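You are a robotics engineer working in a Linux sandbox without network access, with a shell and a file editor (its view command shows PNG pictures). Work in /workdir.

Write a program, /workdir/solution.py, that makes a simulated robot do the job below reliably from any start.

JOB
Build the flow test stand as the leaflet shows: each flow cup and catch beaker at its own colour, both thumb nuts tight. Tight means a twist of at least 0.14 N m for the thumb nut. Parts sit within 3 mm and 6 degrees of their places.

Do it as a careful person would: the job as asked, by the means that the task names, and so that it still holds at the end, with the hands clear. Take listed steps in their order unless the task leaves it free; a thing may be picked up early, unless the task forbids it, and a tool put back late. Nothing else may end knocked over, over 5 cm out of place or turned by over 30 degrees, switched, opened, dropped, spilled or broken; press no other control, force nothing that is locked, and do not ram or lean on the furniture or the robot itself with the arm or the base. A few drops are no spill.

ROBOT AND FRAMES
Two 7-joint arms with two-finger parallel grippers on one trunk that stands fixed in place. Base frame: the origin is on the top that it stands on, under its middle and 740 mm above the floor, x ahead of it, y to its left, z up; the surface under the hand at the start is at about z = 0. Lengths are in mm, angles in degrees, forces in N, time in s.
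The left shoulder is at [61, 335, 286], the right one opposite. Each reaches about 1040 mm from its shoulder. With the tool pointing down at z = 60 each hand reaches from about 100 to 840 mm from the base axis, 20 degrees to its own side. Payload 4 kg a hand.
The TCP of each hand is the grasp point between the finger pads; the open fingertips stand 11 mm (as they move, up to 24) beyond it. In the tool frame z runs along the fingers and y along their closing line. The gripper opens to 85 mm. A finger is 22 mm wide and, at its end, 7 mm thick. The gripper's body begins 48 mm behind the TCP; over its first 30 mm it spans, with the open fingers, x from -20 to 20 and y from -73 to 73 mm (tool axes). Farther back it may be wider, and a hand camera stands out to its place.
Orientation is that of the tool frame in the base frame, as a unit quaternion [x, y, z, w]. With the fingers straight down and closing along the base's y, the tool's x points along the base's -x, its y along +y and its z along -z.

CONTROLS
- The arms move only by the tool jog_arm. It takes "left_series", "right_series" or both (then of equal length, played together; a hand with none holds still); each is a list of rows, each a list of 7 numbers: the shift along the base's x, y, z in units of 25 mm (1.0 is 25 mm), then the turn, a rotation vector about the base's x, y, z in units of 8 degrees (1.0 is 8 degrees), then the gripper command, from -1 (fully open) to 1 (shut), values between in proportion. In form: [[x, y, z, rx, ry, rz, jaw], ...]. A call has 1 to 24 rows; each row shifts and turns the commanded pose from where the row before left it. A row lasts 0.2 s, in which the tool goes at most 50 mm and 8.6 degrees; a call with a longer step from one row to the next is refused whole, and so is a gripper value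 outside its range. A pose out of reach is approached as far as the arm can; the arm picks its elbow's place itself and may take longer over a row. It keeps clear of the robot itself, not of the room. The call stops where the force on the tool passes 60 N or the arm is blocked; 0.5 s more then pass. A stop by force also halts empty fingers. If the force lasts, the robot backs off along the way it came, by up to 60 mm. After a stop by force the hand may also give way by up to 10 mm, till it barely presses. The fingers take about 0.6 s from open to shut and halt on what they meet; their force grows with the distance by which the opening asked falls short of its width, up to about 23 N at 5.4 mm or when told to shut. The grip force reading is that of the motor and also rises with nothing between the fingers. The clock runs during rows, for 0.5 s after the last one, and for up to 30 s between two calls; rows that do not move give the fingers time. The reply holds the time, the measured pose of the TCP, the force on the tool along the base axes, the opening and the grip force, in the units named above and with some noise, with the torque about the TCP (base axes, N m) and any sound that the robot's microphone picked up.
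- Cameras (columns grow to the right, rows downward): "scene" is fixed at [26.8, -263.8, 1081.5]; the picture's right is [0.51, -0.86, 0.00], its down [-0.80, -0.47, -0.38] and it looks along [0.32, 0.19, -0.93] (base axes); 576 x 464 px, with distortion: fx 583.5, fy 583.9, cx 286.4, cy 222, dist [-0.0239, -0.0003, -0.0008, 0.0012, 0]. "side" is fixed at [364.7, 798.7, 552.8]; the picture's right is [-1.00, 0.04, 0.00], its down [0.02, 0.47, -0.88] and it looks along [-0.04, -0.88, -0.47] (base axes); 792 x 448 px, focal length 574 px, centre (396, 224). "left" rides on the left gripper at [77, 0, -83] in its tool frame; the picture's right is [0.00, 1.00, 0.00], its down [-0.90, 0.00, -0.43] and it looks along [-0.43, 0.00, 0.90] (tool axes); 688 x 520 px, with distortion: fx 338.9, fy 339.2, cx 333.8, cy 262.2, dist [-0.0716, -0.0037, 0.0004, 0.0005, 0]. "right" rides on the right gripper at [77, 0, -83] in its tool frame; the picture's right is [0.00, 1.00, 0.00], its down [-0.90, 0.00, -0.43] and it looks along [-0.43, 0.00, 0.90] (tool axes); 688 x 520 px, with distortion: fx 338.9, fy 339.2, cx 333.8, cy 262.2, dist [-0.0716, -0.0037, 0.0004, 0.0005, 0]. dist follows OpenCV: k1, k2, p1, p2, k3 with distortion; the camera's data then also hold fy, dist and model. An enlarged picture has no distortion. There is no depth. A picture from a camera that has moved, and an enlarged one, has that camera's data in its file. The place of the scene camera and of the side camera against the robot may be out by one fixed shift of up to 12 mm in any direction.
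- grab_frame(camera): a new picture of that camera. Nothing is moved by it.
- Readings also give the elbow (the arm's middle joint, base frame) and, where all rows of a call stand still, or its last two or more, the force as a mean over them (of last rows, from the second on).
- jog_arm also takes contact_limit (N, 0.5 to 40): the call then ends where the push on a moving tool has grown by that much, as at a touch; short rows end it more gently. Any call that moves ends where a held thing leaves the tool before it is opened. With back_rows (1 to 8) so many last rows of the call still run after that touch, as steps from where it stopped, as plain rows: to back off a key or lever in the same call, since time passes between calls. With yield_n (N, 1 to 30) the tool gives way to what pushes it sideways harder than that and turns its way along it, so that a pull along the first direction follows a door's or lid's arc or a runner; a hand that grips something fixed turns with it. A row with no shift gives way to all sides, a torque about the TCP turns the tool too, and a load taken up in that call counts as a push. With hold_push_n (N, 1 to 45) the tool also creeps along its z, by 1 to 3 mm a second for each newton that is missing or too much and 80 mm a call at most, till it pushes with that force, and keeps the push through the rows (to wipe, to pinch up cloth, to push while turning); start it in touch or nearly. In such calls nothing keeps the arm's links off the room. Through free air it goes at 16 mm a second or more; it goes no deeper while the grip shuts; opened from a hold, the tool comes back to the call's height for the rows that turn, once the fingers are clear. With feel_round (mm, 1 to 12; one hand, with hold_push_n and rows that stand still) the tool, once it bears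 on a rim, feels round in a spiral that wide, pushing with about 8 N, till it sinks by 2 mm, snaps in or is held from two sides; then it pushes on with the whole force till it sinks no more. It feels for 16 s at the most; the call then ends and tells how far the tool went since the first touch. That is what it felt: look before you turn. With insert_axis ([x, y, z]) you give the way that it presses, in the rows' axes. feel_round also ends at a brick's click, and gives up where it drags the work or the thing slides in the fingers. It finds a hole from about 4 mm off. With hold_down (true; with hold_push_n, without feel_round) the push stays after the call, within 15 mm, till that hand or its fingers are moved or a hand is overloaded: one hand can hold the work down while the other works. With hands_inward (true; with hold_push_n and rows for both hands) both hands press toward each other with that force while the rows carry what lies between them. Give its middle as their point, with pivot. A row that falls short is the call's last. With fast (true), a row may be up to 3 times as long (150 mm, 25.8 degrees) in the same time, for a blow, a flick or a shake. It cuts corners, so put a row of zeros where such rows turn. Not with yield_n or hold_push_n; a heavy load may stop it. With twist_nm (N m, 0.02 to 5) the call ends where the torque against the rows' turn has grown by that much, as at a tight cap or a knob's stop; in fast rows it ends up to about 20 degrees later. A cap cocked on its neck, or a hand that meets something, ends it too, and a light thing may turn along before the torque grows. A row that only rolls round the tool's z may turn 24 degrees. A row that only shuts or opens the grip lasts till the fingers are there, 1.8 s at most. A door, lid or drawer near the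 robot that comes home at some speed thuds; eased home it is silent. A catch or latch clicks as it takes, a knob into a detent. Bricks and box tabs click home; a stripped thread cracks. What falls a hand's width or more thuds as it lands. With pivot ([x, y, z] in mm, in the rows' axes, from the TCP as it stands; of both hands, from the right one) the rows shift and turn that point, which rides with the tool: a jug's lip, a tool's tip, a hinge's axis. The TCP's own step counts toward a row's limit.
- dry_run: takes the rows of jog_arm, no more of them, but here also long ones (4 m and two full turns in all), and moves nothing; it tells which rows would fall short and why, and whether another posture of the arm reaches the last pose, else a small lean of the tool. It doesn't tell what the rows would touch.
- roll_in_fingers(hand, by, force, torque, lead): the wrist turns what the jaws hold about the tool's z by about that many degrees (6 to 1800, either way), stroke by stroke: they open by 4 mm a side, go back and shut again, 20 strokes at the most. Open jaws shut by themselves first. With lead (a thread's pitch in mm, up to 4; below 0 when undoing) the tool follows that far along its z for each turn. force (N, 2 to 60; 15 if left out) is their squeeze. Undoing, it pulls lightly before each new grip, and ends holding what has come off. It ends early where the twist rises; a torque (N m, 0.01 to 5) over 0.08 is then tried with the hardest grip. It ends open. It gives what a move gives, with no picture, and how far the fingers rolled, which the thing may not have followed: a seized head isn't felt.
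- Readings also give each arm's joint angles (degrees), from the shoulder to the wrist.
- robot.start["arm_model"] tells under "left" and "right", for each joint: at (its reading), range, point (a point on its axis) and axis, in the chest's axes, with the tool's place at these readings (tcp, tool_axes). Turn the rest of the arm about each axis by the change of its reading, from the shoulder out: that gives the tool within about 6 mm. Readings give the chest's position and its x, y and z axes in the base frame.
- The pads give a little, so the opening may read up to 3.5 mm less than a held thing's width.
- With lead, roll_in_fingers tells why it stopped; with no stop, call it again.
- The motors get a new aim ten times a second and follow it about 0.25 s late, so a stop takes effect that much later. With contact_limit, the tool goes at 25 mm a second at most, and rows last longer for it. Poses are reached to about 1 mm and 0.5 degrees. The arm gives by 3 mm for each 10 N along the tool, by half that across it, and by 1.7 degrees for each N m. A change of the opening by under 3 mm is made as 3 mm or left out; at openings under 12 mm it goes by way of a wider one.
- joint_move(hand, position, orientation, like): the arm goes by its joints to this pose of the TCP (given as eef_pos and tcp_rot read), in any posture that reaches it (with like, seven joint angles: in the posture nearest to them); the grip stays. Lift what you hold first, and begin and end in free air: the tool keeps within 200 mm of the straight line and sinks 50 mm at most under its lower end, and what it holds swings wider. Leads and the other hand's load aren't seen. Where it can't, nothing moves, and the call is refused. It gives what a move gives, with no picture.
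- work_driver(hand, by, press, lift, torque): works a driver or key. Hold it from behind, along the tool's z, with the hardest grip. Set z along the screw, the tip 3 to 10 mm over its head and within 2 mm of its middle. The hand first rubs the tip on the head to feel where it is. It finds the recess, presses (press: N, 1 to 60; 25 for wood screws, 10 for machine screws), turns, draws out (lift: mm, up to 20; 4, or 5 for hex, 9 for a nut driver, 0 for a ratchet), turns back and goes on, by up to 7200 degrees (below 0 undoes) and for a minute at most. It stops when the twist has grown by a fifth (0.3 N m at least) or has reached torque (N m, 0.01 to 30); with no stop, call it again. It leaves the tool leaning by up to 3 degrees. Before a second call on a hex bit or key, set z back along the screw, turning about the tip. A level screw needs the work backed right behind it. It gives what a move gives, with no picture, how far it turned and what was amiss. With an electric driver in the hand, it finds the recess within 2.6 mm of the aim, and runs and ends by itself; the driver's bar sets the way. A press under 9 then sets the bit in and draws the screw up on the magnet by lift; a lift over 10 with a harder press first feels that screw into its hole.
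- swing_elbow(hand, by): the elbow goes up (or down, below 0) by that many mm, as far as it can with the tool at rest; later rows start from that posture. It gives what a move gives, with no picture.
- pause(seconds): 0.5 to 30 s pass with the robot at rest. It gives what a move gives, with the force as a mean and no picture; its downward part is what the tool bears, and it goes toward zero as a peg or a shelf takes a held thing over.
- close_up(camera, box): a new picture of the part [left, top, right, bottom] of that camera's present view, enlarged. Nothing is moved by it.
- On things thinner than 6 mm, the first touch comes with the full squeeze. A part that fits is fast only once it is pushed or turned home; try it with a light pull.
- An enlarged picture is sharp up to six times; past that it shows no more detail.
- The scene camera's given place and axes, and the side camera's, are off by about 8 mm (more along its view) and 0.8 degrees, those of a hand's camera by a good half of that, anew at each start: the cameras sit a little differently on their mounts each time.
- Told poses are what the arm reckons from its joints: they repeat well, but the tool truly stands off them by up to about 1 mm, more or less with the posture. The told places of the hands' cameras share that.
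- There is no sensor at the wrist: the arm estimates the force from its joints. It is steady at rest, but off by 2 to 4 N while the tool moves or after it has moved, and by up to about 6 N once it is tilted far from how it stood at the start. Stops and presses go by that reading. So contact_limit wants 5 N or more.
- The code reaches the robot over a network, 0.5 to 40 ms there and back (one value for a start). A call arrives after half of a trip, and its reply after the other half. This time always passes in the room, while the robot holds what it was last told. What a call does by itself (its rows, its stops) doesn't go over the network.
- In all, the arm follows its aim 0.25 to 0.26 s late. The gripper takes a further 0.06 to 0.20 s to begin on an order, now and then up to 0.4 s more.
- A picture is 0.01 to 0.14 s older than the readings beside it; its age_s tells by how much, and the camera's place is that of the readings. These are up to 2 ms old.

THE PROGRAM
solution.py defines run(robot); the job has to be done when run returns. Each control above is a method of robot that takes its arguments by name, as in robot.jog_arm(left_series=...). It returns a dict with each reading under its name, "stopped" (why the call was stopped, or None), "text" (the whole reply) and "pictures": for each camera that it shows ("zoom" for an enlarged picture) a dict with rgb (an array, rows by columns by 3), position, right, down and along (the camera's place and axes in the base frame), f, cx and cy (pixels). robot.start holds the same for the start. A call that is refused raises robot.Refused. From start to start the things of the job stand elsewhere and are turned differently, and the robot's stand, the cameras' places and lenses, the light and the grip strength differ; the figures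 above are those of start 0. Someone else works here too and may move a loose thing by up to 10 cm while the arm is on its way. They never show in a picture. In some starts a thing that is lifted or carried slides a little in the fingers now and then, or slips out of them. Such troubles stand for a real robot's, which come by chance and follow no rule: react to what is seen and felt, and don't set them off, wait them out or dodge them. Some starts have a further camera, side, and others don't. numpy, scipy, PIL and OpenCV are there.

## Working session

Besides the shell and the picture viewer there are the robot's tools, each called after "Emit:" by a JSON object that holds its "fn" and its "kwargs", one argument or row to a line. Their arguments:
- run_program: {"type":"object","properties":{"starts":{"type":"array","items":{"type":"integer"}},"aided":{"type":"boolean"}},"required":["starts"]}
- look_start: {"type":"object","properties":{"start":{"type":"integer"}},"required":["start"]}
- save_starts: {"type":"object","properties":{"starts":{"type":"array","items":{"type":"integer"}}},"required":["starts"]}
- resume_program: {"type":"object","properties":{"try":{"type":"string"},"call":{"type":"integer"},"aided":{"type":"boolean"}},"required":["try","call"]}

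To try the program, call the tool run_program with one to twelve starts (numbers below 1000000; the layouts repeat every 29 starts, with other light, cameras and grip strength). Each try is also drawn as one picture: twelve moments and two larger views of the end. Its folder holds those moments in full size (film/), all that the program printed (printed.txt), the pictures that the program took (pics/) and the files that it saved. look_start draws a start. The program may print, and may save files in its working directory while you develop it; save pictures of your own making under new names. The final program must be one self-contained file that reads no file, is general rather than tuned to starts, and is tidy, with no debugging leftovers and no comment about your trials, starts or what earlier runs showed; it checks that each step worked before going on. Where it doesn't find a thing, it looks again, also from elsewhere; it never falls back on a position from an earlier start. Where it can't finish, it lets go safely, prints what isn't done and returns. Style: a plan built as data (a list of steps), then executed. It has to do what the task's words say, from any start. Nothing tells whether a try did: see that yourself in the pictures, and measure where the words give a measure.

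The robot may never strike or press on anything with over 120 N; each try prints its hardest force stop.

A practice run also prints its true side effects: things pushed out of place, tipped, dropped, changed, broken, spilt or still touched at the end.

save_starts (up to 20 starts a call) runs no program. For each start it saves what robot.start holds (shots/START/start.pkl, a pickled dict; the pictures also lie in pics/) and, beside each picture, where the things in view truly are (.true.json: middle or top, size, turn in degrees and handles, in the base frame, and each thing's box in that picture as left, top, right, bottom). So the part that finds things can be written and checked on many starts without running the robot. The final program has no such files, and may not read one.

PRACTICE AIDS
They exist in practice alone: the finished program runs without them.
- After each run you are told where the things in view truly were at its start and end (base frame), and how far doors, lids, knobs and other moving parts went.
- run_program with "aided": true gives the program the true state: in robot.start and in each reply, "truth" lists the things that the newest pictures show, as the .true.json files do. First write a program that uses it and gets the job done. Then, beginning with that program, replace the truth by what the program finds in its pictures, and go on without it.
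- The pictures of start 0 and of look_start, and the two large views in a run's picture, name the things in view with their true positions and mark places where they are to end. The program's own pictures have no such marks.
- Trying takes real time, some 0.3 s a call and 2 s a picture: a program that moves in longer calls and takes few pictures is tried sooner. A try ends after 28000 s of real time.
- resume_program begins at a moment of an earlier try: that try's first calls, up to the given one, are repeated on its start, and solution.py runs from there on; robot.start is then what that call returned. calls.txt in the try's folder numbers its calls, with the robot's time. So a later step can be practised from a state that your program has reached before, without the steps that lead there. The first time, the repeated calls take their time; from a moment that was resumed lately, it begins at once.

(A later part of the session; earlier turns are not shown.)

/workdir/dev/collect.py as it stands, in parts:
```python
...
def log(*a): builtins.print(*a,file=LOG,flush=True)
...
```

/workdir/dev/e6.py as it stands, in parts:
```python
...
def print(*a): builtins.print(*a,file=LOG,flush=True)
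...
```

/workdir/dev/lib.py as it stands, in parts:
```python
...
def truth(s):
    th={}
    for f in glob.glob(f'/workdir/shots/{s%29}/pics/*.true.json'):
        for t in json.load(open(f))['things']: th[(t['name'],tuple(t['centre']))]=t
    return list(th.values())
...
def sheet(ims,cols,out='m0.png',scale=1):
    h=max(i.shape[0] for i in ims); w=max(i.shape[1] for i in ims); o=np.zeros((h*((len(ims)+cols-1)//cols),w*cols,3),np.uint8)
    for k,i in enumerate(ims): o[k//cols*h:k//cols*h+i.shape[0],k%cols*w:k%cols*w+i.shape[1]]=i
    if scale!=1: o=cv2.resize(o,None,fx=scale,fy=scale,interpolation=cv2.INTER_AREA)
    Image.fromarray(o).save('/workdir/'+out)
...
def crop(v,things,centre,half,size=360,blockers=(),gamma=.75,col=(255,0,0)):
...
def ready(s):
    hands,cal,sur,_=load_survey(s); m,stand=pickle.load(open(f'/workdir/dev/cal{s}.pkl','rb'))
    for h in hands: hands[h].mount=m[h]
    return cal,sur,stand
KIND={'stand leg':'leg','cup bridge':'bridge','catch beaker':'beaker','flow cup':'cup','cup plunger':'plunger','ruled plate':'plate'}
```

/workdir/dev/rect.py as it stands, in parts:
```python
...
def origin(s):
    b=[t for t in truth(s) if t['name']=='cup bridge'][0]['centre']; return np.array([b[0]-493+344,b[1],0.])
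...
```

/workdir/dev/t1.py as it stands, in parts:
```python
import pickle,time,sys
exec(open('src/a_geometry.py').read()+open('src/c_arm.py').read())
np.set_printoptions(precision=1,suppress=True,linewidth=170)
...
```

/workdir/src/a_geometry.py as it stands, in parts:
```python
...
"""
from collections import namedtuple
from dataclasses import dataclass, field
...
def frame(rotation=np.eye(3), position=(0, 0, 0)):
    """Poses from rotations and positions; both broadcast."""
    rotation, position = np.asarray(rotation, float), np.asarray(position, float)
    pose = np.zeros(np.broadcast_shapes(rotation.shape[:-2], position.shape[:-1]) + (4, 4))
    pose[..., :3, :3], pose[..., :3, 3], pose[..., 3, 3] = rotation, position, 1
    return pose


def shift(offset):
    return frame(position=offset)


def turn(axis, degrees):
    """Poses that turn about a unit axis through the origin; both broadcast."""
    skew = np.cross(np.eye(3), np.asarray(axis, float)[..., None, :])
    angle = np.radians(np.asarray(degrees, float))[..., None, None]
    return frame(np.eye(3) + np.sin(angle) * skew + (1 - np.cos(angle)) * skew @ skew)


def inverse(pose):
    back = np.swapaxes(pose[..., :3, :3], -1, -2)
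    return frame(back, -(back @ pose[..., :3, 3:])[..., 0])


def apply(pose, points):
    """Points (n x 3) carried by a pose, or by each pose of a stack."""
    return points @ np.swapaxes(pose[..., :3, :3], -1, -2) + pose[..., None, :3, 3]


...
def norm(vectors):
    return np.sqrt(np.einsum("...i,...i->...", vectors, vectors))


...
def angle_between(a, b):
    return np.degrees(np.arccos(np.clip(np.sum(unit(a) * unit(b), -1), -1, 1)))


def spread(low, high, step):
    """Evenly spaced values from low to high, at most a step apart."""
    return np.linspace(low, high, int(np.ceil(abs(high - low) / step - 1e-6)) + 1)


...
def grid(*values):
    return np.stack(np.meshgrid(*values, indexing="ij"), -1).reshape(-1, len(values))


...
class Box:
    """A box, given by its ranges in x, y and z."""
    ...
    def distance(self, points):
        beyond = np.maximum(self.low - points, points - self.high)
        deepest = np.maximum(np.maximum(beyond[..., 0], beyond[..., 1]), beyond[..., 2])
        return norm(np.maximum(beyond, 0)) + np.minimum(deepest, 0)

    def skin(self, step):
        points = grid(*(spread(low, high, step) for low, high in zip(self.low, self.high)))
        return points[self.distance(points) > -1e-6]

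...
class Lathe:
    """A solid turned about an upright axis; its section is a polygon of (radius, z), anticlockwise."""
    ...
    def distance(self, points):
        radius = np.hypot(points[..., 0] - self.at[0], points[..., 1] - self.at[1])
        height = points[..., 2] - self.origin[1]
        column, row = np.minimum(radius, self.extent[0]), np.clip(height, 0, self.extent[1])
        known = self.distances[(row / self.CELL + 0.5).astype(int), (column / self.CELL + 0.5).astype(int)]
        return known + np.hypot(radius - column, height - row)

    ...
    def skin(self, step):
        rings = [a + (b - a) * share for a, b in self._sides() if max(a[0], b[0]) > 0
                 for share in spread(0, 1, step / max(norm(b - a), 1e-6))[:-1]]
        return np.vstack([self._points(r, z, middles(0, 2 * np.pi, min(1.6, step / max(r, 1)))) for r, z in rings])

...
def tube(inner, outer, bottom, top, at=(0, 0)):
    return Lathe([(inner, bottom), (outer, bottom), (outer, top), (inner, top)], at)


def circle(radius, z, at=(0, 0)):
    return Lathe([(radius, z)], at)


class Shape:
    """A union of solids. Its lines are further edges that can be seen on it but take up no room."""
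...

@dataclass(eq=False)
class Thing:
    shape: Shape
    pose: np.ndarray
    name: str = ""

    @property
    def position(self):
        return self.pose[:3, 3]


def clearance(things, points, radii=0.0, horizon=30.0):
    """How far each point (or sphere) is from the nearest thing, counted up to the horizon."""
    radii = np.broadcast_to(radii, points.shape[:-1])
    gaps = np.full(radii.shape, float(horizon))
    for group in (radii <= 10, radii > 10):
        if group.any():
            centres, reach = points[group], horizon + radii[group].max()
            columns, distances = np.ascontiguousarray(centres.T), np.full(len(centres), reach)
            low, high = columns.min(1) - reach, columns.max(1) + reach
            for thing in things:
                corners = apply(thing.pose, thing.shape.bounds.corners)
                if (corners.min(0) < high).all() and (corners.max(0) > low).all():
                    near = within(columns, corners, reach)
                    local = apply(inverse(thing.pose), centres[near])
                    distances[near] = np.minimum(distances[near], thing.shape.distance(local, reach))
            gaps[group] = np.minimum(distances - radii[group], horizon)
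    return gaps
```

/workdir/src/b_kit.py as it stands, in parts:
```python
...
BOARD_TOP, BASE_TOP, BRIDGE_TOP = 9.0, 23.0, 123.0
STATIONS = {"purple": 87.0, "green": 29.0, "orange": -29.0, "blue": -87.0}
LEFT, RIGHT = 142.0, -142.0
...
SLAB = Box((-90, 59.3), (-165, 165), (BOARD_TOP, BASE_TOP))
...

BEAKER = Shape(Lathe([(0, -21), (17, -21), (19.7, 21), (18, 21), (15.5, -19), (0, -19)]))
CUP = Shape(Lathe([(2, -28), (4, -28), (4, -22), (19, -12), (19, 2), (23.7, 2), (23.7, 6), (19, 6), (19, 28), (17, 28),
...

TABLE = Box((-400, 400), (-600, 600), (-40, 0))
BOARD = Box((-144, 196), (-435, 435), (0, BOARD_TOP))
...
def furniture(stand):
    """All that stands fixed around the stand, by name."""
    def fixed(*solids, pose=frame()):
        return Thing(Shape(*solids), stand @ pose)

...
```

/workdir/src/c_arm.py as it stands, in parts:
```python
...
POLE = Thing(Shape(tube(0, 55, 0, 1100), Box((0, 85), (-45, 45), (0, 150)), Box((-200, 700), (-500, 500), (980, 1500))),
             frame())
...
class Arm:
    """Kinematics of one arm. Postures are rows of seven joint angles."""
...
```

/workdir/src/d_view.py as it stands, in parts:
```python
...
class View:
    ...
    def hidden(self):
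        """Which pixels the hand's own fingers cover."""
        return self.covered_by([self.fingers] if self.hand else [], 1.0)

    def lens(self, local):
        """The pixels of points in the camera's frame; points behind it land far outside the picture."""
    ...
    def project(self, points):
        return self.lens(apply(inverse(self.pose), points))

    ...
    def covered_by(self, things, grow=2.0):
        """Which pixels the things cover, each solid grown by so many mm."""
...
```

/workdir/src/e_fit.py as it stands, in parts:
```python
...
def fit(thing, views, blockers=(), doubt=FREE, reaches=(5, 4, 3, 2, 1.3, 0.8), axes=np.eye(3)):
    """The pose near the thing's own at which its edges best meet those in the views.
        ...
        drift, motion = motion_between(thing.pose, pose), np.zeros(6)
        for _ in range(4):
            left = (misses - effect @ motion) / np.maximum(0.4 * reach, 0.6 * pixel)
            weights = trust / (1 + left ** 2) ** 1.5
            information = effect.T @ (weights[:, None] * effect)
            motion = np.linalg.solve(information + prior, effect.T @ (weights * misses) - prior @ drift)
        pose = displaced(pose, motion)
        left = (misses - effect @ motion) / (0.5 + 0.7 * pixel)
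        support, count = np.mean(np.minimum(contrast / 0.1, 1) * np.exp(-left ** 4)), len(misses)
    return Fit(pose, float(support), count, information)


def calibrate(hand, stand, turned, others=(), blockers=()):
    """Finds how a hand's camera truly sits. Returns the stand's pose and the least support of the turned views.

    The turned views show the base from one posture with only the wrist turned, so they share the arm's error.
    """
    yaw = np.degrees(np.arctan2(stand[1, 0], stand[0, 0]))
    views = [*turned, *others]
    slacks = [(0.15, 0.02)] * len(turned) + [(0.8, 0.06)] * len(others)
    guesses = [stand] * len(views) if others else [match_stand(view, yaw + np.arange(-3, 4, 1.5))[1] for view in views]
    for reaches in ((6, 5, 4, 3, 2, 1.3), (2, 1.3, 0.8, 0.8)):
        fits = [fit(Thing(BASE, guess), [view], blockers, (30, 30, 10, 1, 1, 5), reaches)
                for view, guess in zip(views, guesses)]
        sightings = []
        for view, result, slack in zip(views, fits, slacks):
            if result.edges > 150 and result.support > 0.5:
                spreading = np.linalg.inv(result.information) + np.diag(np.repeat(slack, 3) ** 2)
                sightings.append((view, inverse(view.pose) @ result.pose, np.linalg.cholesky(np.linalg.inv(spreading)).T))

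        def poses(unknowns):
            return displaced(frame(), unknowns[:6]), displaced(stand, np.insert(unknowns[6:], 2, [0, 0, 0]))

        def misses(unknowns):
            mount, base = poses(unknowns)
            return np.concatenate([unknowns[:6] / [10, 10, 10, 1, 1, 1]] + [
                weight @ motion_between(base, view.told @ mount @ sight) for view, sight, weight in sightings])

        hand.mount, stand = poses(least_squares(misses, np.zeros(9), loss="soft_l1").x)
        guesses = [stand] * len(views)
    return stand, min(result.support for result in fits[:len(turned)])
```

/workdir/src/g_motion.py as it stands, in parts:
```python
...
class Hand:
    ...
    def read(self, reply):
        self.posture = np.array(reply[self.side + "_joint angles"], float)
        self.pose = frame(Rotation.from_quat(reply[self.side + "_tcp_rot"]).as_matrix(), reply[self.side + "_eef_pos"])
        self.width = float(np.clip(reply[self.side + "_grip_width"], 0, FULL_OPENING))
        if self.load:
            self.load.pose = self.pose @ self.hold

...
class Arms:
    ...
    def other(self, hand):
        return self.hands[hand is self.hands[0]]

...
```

View /workdir/m0.png

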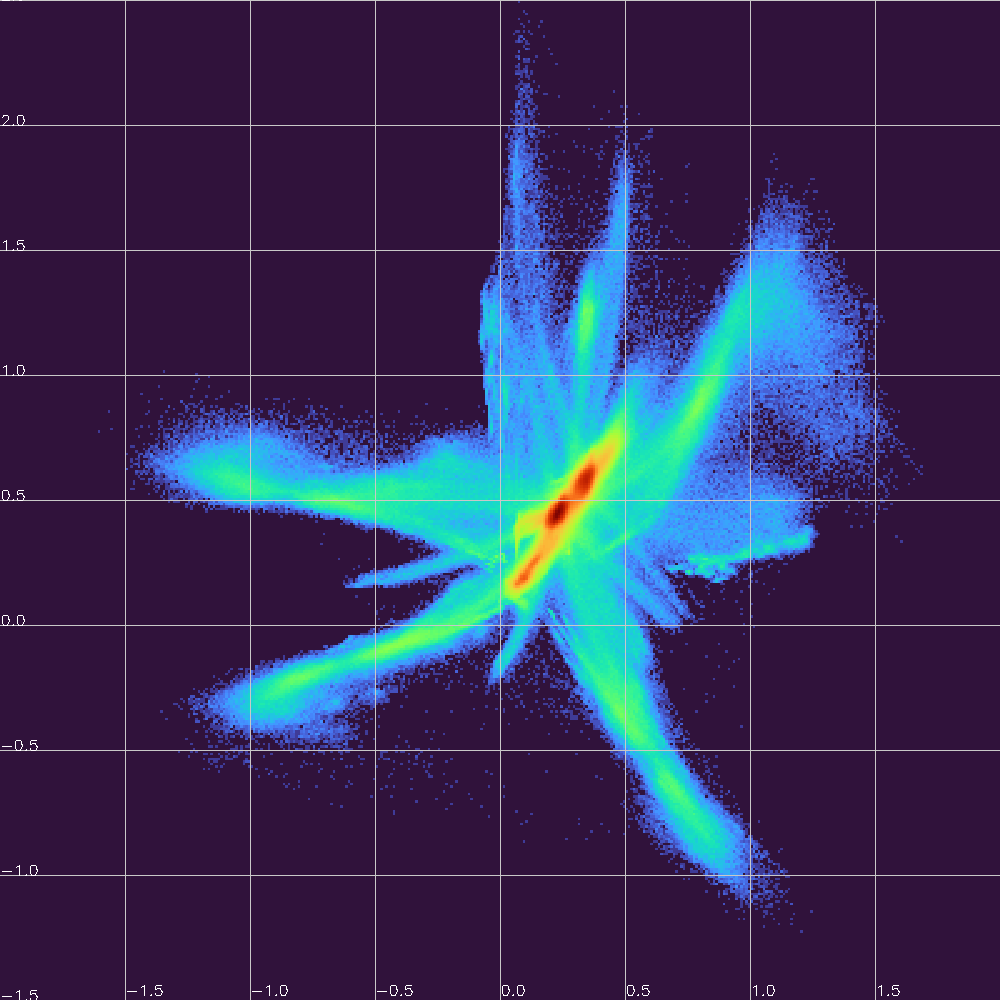

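```bash
cd /workdir && python3 - <<'E'
s=open('src/b_kit.py').read()
i=s.index('BEAKER = Shape'); j=s.index('TABLE = Box(')
s=s[:i]+s[j:]
s+='''

@dataclass(eq=False)
class Kind:
    """What is known of a kind of part.

    rests: the attitudes in which it may be found, up to a turn about the vertical.
    flips: the turns that leave it looking the same; a round part may also spin freely about its axis.
    painted: the solids that show its colour. A mirroring part shows it on its upper face alone.
    """
    name: str
    shape: Shape
    rests: np.ndarray
    round: bool = True
    flips: tuple = ()
    painted: Shape = None
    mirrors: bool = False


BEAKER = Kind("catch beaker", Shape(Lathe([(0, -21), (17, -21), (19.7, 21), (18, 21), (15.5, -19), (0, -19)])),
              turn(Y, [0, 22, 45, 86, 180]))
CUP = Kind("flow cup", Shape(Lathe([(2, -28), (4, -28), (4, -22), (19, -12), (19, 2), (23.7, 2), (23.7, 6), (19, 6),
                                    (19, 28), (17, 28), (16, 26), (16, -11), (2, -20)])),
           turn(Y, [0, 22, 46, 75, 100, 180]))
PLUNGER = Kind("plunger", Shape(Lathe([(0, -37), (2, -37), (5, -33), (5, -29), (3, -29), (3, -7.5), (15.5, -7.5), (15.5, 1),
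                                       (3, 1), (3, 19.5), (9, 19.5), (9, 37), (0, 37)])),
               turn(Y, [0, 20, 45, 70, 85, 100, 114, 180]),
               painted=Shape(tube(0, 15.5, -7.5, 1), tube(0, 9, 19.5, 37), tube(0, 4, -37, -29)))
LEG = Kind("leg", Shape(Box((-20, 20), (-8, 8), (-57, 35)), tube(0, 2.75, 35, 57)),
           np.array([frame(), turn(X, 90), turn(Y, 90)]), round=False, flips=(turn(Z, 180),),
           painted=Shape(Box((-20, 20), (-8, 8), (-57, 35))), mirrors=True)
BRIDGE = Kind("bridge", Shape(Box((-27, 27), (-158, 158), (-4, 4)),
                              lines=[*(circle(19.65, 4, (0, y)) for y in STATIONS.values()),
                                     *(circle(3.65, 4, (0, y)) for y in (LEFT, RIGHT))]),
              np.array([frame(), shift(10 * Z)]), round=False, flips=(turn(Z, 180), turn(X, 180), turn(Y, 180)))
PLATE = Kind("ruled plate", Shape(Box((-1.5, 1.5), (-99.5, 99.5), (-35, 35))),
             turn(Y, [0, 90]), round=False, flips=(turn(Z, 180),))
NUT = Kind("thumb nut", Shape(tube(3.3, 12.7, -7.5, 7.5)), turn(Y, [0, 20, 90]), flips=(turn(X, 180),))
LEVEL = Kind("level", Shape(tube(0, 14.5, -6, 6), lines=[circle(4.9, 6)]), turn(Y, [0, 20, 90, 180]))
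TIMER = Kind("sand timer", Shape(tube(0, 12.3, -37, -28), tube(0, 11, -28, 28), tube(0, 12.3, 28, 37)),
             turn(Y, [0, 20, 75, 90]), flips=(turn(X, 180),),
             painted=Shape(tube(0, 12.3, -37, -28), tube(0, 12.3, 28, 37)))


@dataclass(eq=False)
class Part:
    """A loose part. Its pose is None for as long as it has not been found."""
    kind: Kind
    colour: str
    pose: np.ndarray = None

    @property
    def shape(self):
        return self.kind.shape

    @property
    def position(self):
        return self.pose[:3, 3]
'''
open('src/b_kit.py','w').write(s)
s=open('src/a_geometry.py').read()
s=s.replace('''    pose: np.ndarray
    name: str = ""
''','''    pose: np.ndarray
''')
open('src/a_geometry.py','w').write(s)
s=open('src/e_fit.py').read()
s=s.replace("np.mean(np.minimum(contrast / 0.1, 1) * np.exp(-left ** 4))","np.mean(np.clip(contrast / 0.1 - 0.4, 0, 1) * np.exp(-left ** 4))")
s=s.replace("result.support > 0.5","result.support > 0.45")
open('src/e_fit.py','w').write(s)
E
cat > src/f_find.py <<'E'


# ---------------------------------------------------------------------------------------------
# Finding parts: the views vote on where in space each colour is, and edge fits test the best places
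# ---------------------------------------------------------------------------------------------

# The hue and its half width (degrees) and the least strength of each colour, in the plane of log(R/G) and log(G/B).
HUES = {"green": (160, 24, 0.3), "blue": (205, 21, 0.22), "purple": (305, 27, 0.25), "red": (10, 17, 0.5),
        "orange": (41, 13, 0.68), "brass": (74, 9, 0.55), "lime": (95, 12, 0.5)}
BOARD_CHROMA, TABLE_CHROMA = (0.16, 0.29), (0.27, 0.42)
VOXEL = 4.0

Sighting = namedtuple("Sighting", "score kind colour pose")


def ground(points):
    """The height of the table, the board or the base under points of the stand's frame."""
    return np.max([np.where((abs(points - box.corners.mean(0)) < (box.high - box.low) / 2)[..., :2].all(-1), box.high[2], 0)
                   for box in (BOARD, SLAB)], 0)


def colour_maps(view, stand, colours):
    """For each colour, how surely each pixel has it, after balancing the picture on the wood."""
    level = np.log(cv2.GaussianBlur(view.rgb, (0, 0), 0.8).astype(np.float32) + 6)
    chroma = level[..., :2] - level[..., 1:]
    wood = grid(spread(-300, 200, 12), spread(-560, 560, 12), [0.0])
    wood[:, 2] = ground(wood)
    pixels = view.project(apply(stand, wood))
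    seen = view.shows(pixels) & (wood[:, 2] < BASE_TOP)
    seen[seen] = ~view.hidden[tuple(pixels[seen, ::-1].astype(int).T)]
    if seen.sum() > 30:
        expected = np.where(wood[seen, 2:] > 0, BOARD_CHROMA, TABLE_CHROMA)
        chroma -= np.median(chroma[tuple(pixels[seen, ::-1].astype(int).T)] - expected, 0).clip(-0.2, 0.2)
    strength, hue = cv2.cartToPolar(chroma[..., 0], chroma[..., 1], angleInDegrees=True)

    def sureness(colour):
        if colour == "grey":
            return np.clip((0.23 - strength) / 0.09, 0, 1)
        middle, width, least = HUES[colour]
        return (np.clip((width - abs((hue - middle + 180) % 360 - 180)) / 4 + 0.5, 0, 1)
                * np.clip((strength - least) / 0.15 + 0.5, 0, 1))

    return [sureness(colour) for colour in colours]


class Votes:
    """For each colour, the share of the views that see it at each point above a patch of the table."""

    def __init__(self, views, stand, fixed, known, colours, area):
        self.stand, self.colours = stand, list(colours)
        (x0, y0), (x1, y1) = area
        self.floor = grid(np.arange(x0, x1, VOXEL), np.arange(y0, y1, VOXEL), [0.0])
        self.floor[:, 2] = ground(self.floor)
        self.size = (len(np.arange(x0, x1, VOXEL)), len(np.arange(y0, y1, VOXEL)))
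        heights = np.arange(0, 120, VOXEL)
        totals = np.zeros((len(heights), *self.size, len(self.colours) + 2), np.uint16)
        for view in views:
            free = ~(view.hidden | view.covered_by([fixed["leaflet"], *known]))
            wooden = free & view.covered_by([fixed["table"]], 0) & ~view.covered_by([fixed["base"]])
            layers = [image * (wooden if colour == "grey" else free)
                      for colour, image in zip(self.colours, colour_maps(view, stand, self.colours))]
            image = (np.dstack(layers + [free, wooden]) * np.float32(255)).astype(np.uint8)
            to_camera = inverse(view.pose) @ stand
            eye = inverse(to_camera)[:3, 3]
            local = apply(to_camera, self.floor).astype(np.float32).reshape(*self.size, 3)
            steep = (norm((self.floor - eye)[:, :2]) < 1.25 * eye[2]).reshape(*self.size, 1)
            for total, height in zip(totals, heights):
                pixels = np.where(steep, view.lens(local + np.float32(height * to_camera[:3, 2])).clip(-9, 9999), -9)
                total += cv2.remap(image, pixels.astype(np.float32), None, cv2.INTER_NEAREST)
        self.totals = totals

    def volume(self, colour):
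        voters = self.totals[..., -1 if colour == "grey" else -2]
        return self.totals[..., self.colours.index(colour)] / (voters + np.float32(200))

    def candidates(self, kind, colour, most):
        """The poses at which a part best fills the colour's volume, with nothing of that colour beside it."""
        border = int(norm(kind.shape.bounds.high) / VOXEL) + 12
        volume = np.pad(self.volume(colour), ((0, 0), (border, border), (border, border)))
        reach = int(np.clip(kind.shape.bounds.high[2] / VOXEL, 1, 7))
        likely = ndimage.maximum_filter(ndimage.uniform_filter(volume[1:].max(0), 3), 2 * reach + 1) > 0.4
        cells = np.argwhere(likely[border:-border, border:-border])
        if not len(cells):
            return []
        strides, flat = np.array([volume.shape[2], 1, volume[0].size]), volume.ravel()
        origins = (cells + border) @ strides[:2]
        attitudes = resting_poses(kind)
        scores = np.array([flat[origins[:, None] + filled @ strides].mean(1) - flat[origins[:, None] + empty @ strides].mean(1)
                           for filled, empty in (probes(kind, index) for index in range(len(attitudes)))])
        places, found = self.floor[cells @ (self.size[1], 1)], []
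        while len(found) < most and scores.max() > 0.2:
            index, cell = np.unravel_index(scores.argmax(), scores.shape)
            found.append((float(scores[index, cell]), self.stand @ shift(places[cell]) @ attitudes[index]))
            alike = np.array([unlikeness(kind, attitudes[index], other) < 32 for other in attitudes])
            close = norm(places - places[cell]) < 22
            scores[np.ix_(alike, close)] = 0
            scores[:, close] *= 0.8
        return found


@lru_cache(None)
def resting_poses(kind):
    """The poses in which a part may rest on the ground over the origin."""
    step = np.clip(np.degrees(9 / kind.shape.bounds.high.max()), 3, 30)
    poses = []
    for rest in kind.rests:
        rest = shift(-apply(frame(rest[:3, :3]), kind.shape.skin(3))[:, 2].min() * Z) @ rest
        for pose in turn(Z, spread(0, 360, step)) @ rest:
            if all(unlikeness(kind, pose, other) > step / 2 or abs(pose - other)[2, 3] > 5 for other in poses):
                poses.append(pose)
    return np.array(poses)


def unlikeness(kind, one, other):
    """By how many degrees two attitudes of a part differ, as far as that shows."""
    axes = [2] if kind.round else [0, 1, 2]
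    return min(angle_between(one[:3, axes].T, (other @ flip)[:3, axes].T).max() for flip in (frame(), *kind.flips))


@lru_cache(None)
def probes(kind, index):
    """The voxels that a resting part colours, and voxels beside it that it leaves free."""
    pose = resting_poses(kind)[index]
    points = apply(pose, (kind.painted or kind.shape).skin(4))
    if kind.mirrors:
        points = points[points[:, 2] > points[:, 2].max() - 1]
    filled = np.unique(np.rint(points / VOXEL).astype(int), axis=0)
    footprint = np.zeros((100, 100), bool)
    footprint[tuple((filled[:, :2] + 50).T)] = True
    apart, nearest = ndimage.distance_transform_edt(~footprint, return_indices=True)
    roof = np.zeros((100, 100), int)
    np.maximum.at(roof, tuple((filled[:, :2] + 50).T), filled[:, 2])
    beside = (apart > 1.9) & (apart < 3)
    empty = np.column_stack([np.argwhere(beside) - 50, roof[tuple(nearest[:, beside])]])
    return [voxels[np.random.default_rng(0).permutation(len(voxels))[:count]] for voxels, count in ((filled, 130), (empty, 50))]


def best_views(views, point, count):
    """The views that show a point best, preferring those from different sides."""
    def shows(view):
        pixel = view.project(point[None])[0]
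        return view.shows(pixel, 15) and not view.hidden[int(pixel[1]), int(pixel[0])]

    left, chosen = [view for view in views if shows(view)], []
    while left and len(chosen) < count:
        chosen.append(min(left, key=lambda view: norm(view.eye - point) * (1 + sum(
            np.exp(-(angle_between(view.eye - point, other.eye - point) / 20) ** 2) for other in chosen))))
        left.remove(chosen[-1])
    return chosen


def overlap(one, other):
    """How deep two things run into each other."""
    if norm(one.position - other.position) > norm(one.shape.bounds.high) + norm(other.shape.bounds.high):
        return 0.0
    return max(-convex(a.shape).distance(apply(inverse(a.pose) @ b.pose, convex(b.shape).skin(5)), 0).min()
               for a, b in ((one, other), (other, one)))


@lru_cache(None)
def convex(shape):
    """The shape with its hollows filled."""
    def filled(solid):
        if not isinstance(solid, Lathe):
            return solid
        outside = solid.section[solid.section[:, 1].argmin():solid.section[:, 1].argmax() + 1]
        return Lathe([(0, outside[0, 1]), *outside, (0, outside[-1, 1])], solid.at[:2])

    return Shape(*map(filled, shape.solids))


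def find_parts(missing, views, stand, fixed, known, area):
    """Looks for the missing parts in the views and gives a pose to each that is found."""
    wanted = Counter((part.kind, part.colour) for part in missing)
    votes = Votes(views, stand, fixed, known, {colour for _, colour in wanted}, area)
    blockers, sightings = [*fixed.values(), *known], []
    for (kind, colour), count in wanted.items():
        for fill, pose in votes.candidates(kind, colour, 3 + 3 * count):
            nearby = best_views(views, pose[:3, 3], 5)
            result = fit(Thing(kind.shape, pose), nearby, blockers, (8, 8, 4, 12, 12, 12), (5, 4, 3, 2, 1.3, 1))
            if len(nearby) > 1 and result.edges > 40:
                sightings.append(Sighting(result.support + 0.5 * fill, kind, colour, result.pose))
    found = []
    for sighting in sorted(sightings, key=lambda sighting: -sighting.score):
        thing = Thing(sighting.kind.shape, sighting.pose)
        takers = [part for part in missing if (part.kind, part.colour) == sighting[1:3] and part.pose is None]
        if takers and sighting.score > 0.5 and all(overlap(thing, other) < 4 for other in found):
            takers[0].pose = sighting.pose
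            found.append(takers[0])
    return sightings
E
sed -i 's/from collections import namedtuple/from collections import Counter, namedtuple/' src/a_geometry.py
cat > dev/t6.py <<'E'
exec(open('dev/lib.py').read())
def all_parts():
    return [Part(PLATE,'grey'),Part(BRIDGE,'grey')]+[Part(k,c) for k in(BEAKER,CUP) for c in STATIONS]+[Part(LEG,'grey') for _ in range(2)]+[Part(NUT,'brass') for _ in range(2)]+[Part(PLUNGER,'grey') for _ in range(4)]+[Part(TIMER,'red'),Part(LEVEL,'lime')]
SHORT={'catch beaker':'beaker','flow cup':'cup','ruled plate':'plate'}
def detect(s,verbose=True):
    cal,sur,stand=ready(s); F=furniture(stand); V=cal+sur; P=all_parts(); t0=time.time()
    d0=pickle.load(open(f'shots/{s%29}/start.pkl','rb')); cols=[Arm(d0,h).column for h in('left','right')]+[Thing(Shape(*POLE.shape.solids[:2]),frame())]
    area=((-340,-590),(340,590))
    S=find_parts(P[:2],V,stand,F,cols,area); t1=time.time()
    S+=find_parts(P[2:],V,stand,F,cols+[p for p in P[:2] if p.pose is not None],area)
    line=[]
    for p in P:
        n=SHORT.get(p.kind.name,p.kind.name)
        if p.pose is None: line.append(f'MISSING {p.colour} {n}'); continue
        sc=[x.score for x in S if x.pose is p.pose][0]
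        rival=max([x.score for x in S if x.kind is p.kind and x.colour==p.colour and not any(q.pose is not None and q.kind is p.kind and norm(x.pose[:3,3]-q.position)<6 and unlikeness(p.kind,x.pose,q.pose)<15 for q in P)]+[0])
        tt=[t for t in truth(s) if KIND[t['name']]==n]; e=''
        tilt=angle_between(p.pose[:3,2],Z)
        if tt:
            t=min(tt,key=lambda t:norm(t['centre']-p.position)); err=norm(t['centre']-p.position); e=f" e{err:.0f}/{abs(tilt-t['tilt']):.0f}"+('!!!' if err>4 or abs(tilt-t['tilt'])>5 else '')
        else: e=f' z{p.position[2]:.0f} t{tilt:.0f}'
        line.append(f"{n[:3]} {sc:.2f}/{rival:.2f}{e}")
    if verbose: print(s,f'{t1-t0:.0f}+{time.time()-t1:.0f}s',' | '.join(line),flush=True)
    pickle.dump([p.pose for p in P],open(f'dev/det{s}.pkl','wb'))
    return P,V,F,S
if __name__=='__main__':
    for s in map(int,sys.argv[1:]): detect(s)
E
python3 dev/t6.py 0 1 2
```

```text
0 5+8s pla 0.60/0.59 e351/85!!! | bri 1.05/0.72 e3/1 | bea 0.60/0.58 e14/53!!! | MISSING green beaker | bea 0.95/0.67 e370/51!!! | bea 0.56/0.51 e3/18!!! | cup 0.71/0.67 e6/25!!! | cup 0.82/0.71 e4/10!!! | MISSING orange cup | cup 0.76/0.64 e6/17!!! | leg 1.09/0.85 e2/0 | leg 1.01/0.85 e3/0 | thu 1.02/0.86 z18 t3 | thu 0.92/0.86 z18 t5 | plu 0.84/0.68 e3/3 | plu 0.70/0.68 e6/8!!! | plu 0.68/0.68 e2/8!!! | plu 0.64/0.68 e3/13!!! | san 0.96/0.35 z48 t1 | lev 1.13/0.93 z11 t2
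1 3+7s pla 1.13/0.56 e482/95!!! | bri 1.17/0.68 e1/0 | bea 0.72/0.68 e595/46!!! | bea 0.60/0.60 e268/173!!! | bea 0.64/1.03 e7/13!!! | bea 0.64/0.63 e4/13!!! | cup 0.51/0.70 e467/3!!! | cup 0.74/0.71 e2/24!!! | cup 1.10/0.60 e2/2 | cup 0.75/0.73 e4/19!!! | leg 1.07/0.65 e2/0 | leg 1.00/0.65 e1/0 | thu 1.07/0.67 z17 t4 | thu 1.02/0.67 z17 t2 | plu 0.94/0.65 e2/2 | plu 0.90/0.65 e3/1 | plu 0.75/0.65 e2/14!!! | plu 0.64/0.65 e6/12!!! | san 0.99/0.00 z47 t0 | lev 1.00/0.86 z9 t2
2 3+7s pla 0.64/0.61 e480/97!!! | bri 1.07/0.67 e2/0 | bea 0.76/0.70 e3/10!!! | bea 0.88/0.62 e518/48!!! | bea 0.82/0.69 e3/6!!! | bea 0.84/0.71 e1/0 | cup 1.00/0.76 e2/5 | MISSING green cup | cup 0.82/0.69 e3/12!!! | cup 0.82/0.72 e2/14!!! | leg 1.08/0.41 e1/0 | leg 1.08/0.41 e1/0 | thu 1.04/0.86 z17 t4 | thu 0.98/0.86 z17 t2 | plu 1.09/0.70 e1/0 | plu 0.89/0.70 e2/2 | plu 0.82/0.70 e3/2 | plu 0.73/0.70 e4/3!!! | san 0.89/0.36 z48 t0 | lev 1.05/0.86 z19 t2
```

```bash
cd /workdir && cat > dev/t7.py <<'E'
exec(open('dev/t6.py').read().replace("__main__","x"))
s=int(sys.argv[1]); cal,sur,stand=ready(s); F=furniture(stand); V=cal+sur
d0=pickle.load(open(f'shots/{s%29}/start.pkl','rb')); cols=[Arm(d0,h).column for h in('left','right')]+[Thing(Shape(*POLE.shape.solids[:2]),frame())]
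C=['purple','green','orange','blue','red','brass','lime','grey']; RGB=np.array([(200,0,255),(0,200,0),(255,120,0),(0,120,255),(255,0,0),(255,255,0),(150,255,100),(255,255,255)])
vo=Votes(V,stand,F,cols,C,((-340,-590),(340,590)))
def top(lo,hi): return cv2.resize(np.clip(sum(vo.volume(c)[lo:hi].max(0)[...,None]**2*r for c,r in zip(C,RGB)),0,255).astype(np.uint8)[::-1,::-1],None,fx=3,fy=3,interpolation=0)
ims=[top(1,8),top(8,30)]
for v in(sur[0],sur[6]): ims.append(np.clip(sum(m[...,None]*r for m,r in zip(colour_maps(v,stand,C),RGB)),0,255).astype(np.uint8))
sheet(ims,2)
for k,c in((PLATE,'grey'),(BEAKER,'green'),(CUP,'green')):
    for f,p in vo.candidates(k,c,4): print(k.name,round(f,2),p[:3,3],p[:3,2])
print([(t['name'],t['centre']) for t in truth(s) if 'pla' in t['name'] or 'beak' in t['name'] or 'flow' in t['name']])
E
python3 dev/t7.py 0
```

```text
ruled plate 0.45 [497.93 -14.81  10.5 ] [1. 0. 0.]
ruled plate 0.44 [ 498.08 -158.81   10.5 ] [1. 0. 0.]
ruled plate 0.4 [517.99 -74.78  44.  ] [0. 0. 1.]
ruled plate 0.4 [ 498.03 -110.81   10.5 ] [1. 0. 0.]
catch beaker 0.43 [485.76 149.18  34.81] [0.37 0.   0.93]
catch beaker 0.4 [ 214.18 -259.1    35.82] [-0.57 -0.42  0.71]
catch beaker 0.34 [489.76 153.19  35.82] [0.47 0.53 0.71]
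catch beaker 0.32 [ 210.19 -263.1    35.82] [0.22 0.67 0.71]
flow cup 0.49 [481.77 145.18  36.37] [0.37 0.   0.93]
flow cup 0.43 [ 214.18 -259.1    36.37] [-0.37 -0.    0.93]
flow cup 0.37 [497.75 161.19  31.15] [-0.42 -0.58  0.69]
flow cup 0.34 [ 210.19 -263.1    36.37] [ 0.3  -0.22  0.93]
[('catch beaker', [411.0, -325.0, 30.0]), ('flow cup', [335.0, 145.0, 39.0]), ('catch beaker', [217.0, -256.0, 30.0]), ('flow cup', [487.0, 145.0, 39.0]), ('catch beaker', [511.0, -316.0, 30.0]), ('flow cup', [168.0, 110.0, 22.0]), ('catch beaker', [335.0, -325.0, 30.0]), ('flow cup', [411.0, 145.0, 39.0]), ('ruled plate', [373.0, -480.0, 44.0])]
```

View /workdir/m0.png

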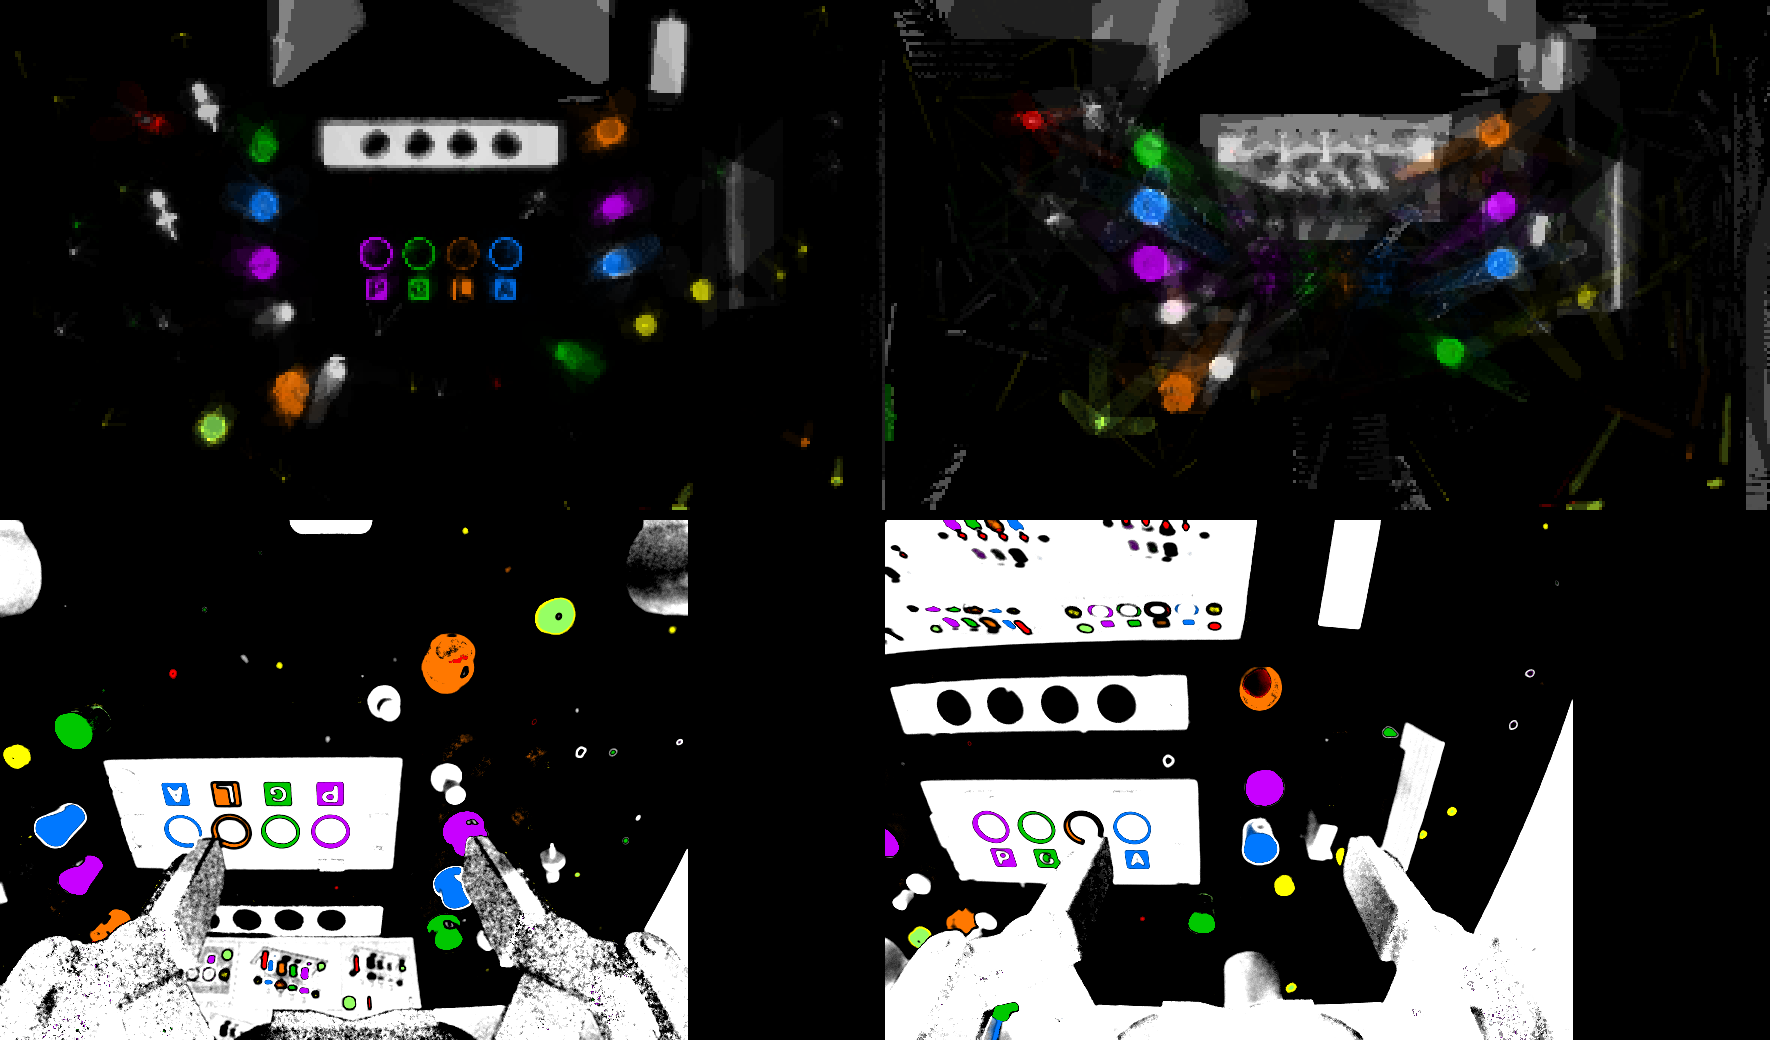

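```bash
cd /workdir && cat > dev/t8.py <<'E'
exec(open('dev/lib.py').read())
KK={'beaker':BEAKER,'cup':CUP,'plunger':PLUNGER,'leg':LEG}
def true_fit(s,name,V,F):
    out=[]
    for t in truth(s):
        if KIND[t['name']]!=name: continue
        k=KK[name]; c=np.array(t['centre']); vs=best_views(V,c,6); best=None
        for az in ([0] if t['tilt']<3 else range(0,360,15)):
            T=shift(c)@turn(Z,az)@turn(Y,t['tilt'])
            r=fit(Thing(k.shape,T),vs[:3],F.values(),(1.5,1.5,.7,5,5,8),(4,2,1))
            if best is None or r.support>best.support: best=r
        r=fit(Thing(k.shape,best.pose),vs,F.values(),(1.5,1.5,.7,3,3,8),(2,1.3,1)); out.append((t,r,vs))
    return out
if __name__=='__main__':
    ims=[]
    for s in (0,1,9,16):
        cal,sur,stand=ready(s); F=furniture(stand)
        for t,r,vs in true_fit(s,'cup',cal+sur,F):
            print(s,t['tilt'],round(r.support,2),r.pose[:3,3]-t['centre'],angle_between(r.pose[:3,2],Z).round())
            if t['tilt']>10:
                vs=sorted(vs,key=lambda v:abs(angle_between(v.eye-r.pose[:3,3],r.pose[:3,2])-90))
                ims+=[crop(vs[0],[],r.pose[:3,3],42,380),crop(vs[0],[Thing(CUP.shape,r.pose)],r.pose[:3,3],42,380)]
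    sheet(ims,4)
E
python3 dev/t8.py
```

```text
0 0 0.6 [-2.77  0.35  0.44] 3.0
0 0 0.61 [-3.11  1.12 -0.18] 4.0
0 46 0.62 [-2.48  0.91 -0.07] 48.0
0 0 0.64 [-2.89  1.14  1.01] 1.0
1 75 0.72 [-0.57  1.68 -0.55] 76.0
1 0 0.66 [-0.4   1.8  -0.06] 1.0
1 45 0.75 [-1.19  1.52 -1.15] 46.0
1 0 0.66 [-0.48  1.46 -0.19] 0.0
9 0 0.63 [ 1.63 -1.49 -0.63] 1.0
9 46 0.69 [ 2.08 -1.31 -1.04] 46.0
9 0 0.62 [ 0.68 -1.34 -0.94] 0.0
9 45 0.6 [ 0.54 -0.04 -0.83] 48.0
16 0 0.72 [-0.99  1.47  0.64] 0.0
16 0 0.76 [-1.06  1.46  0.42] 1.0
16 46 0.7 [-1.25  1.17 -0.19] 46.0
16 0 0.76 [-1.18  1.53  1.  ] 1.0
```

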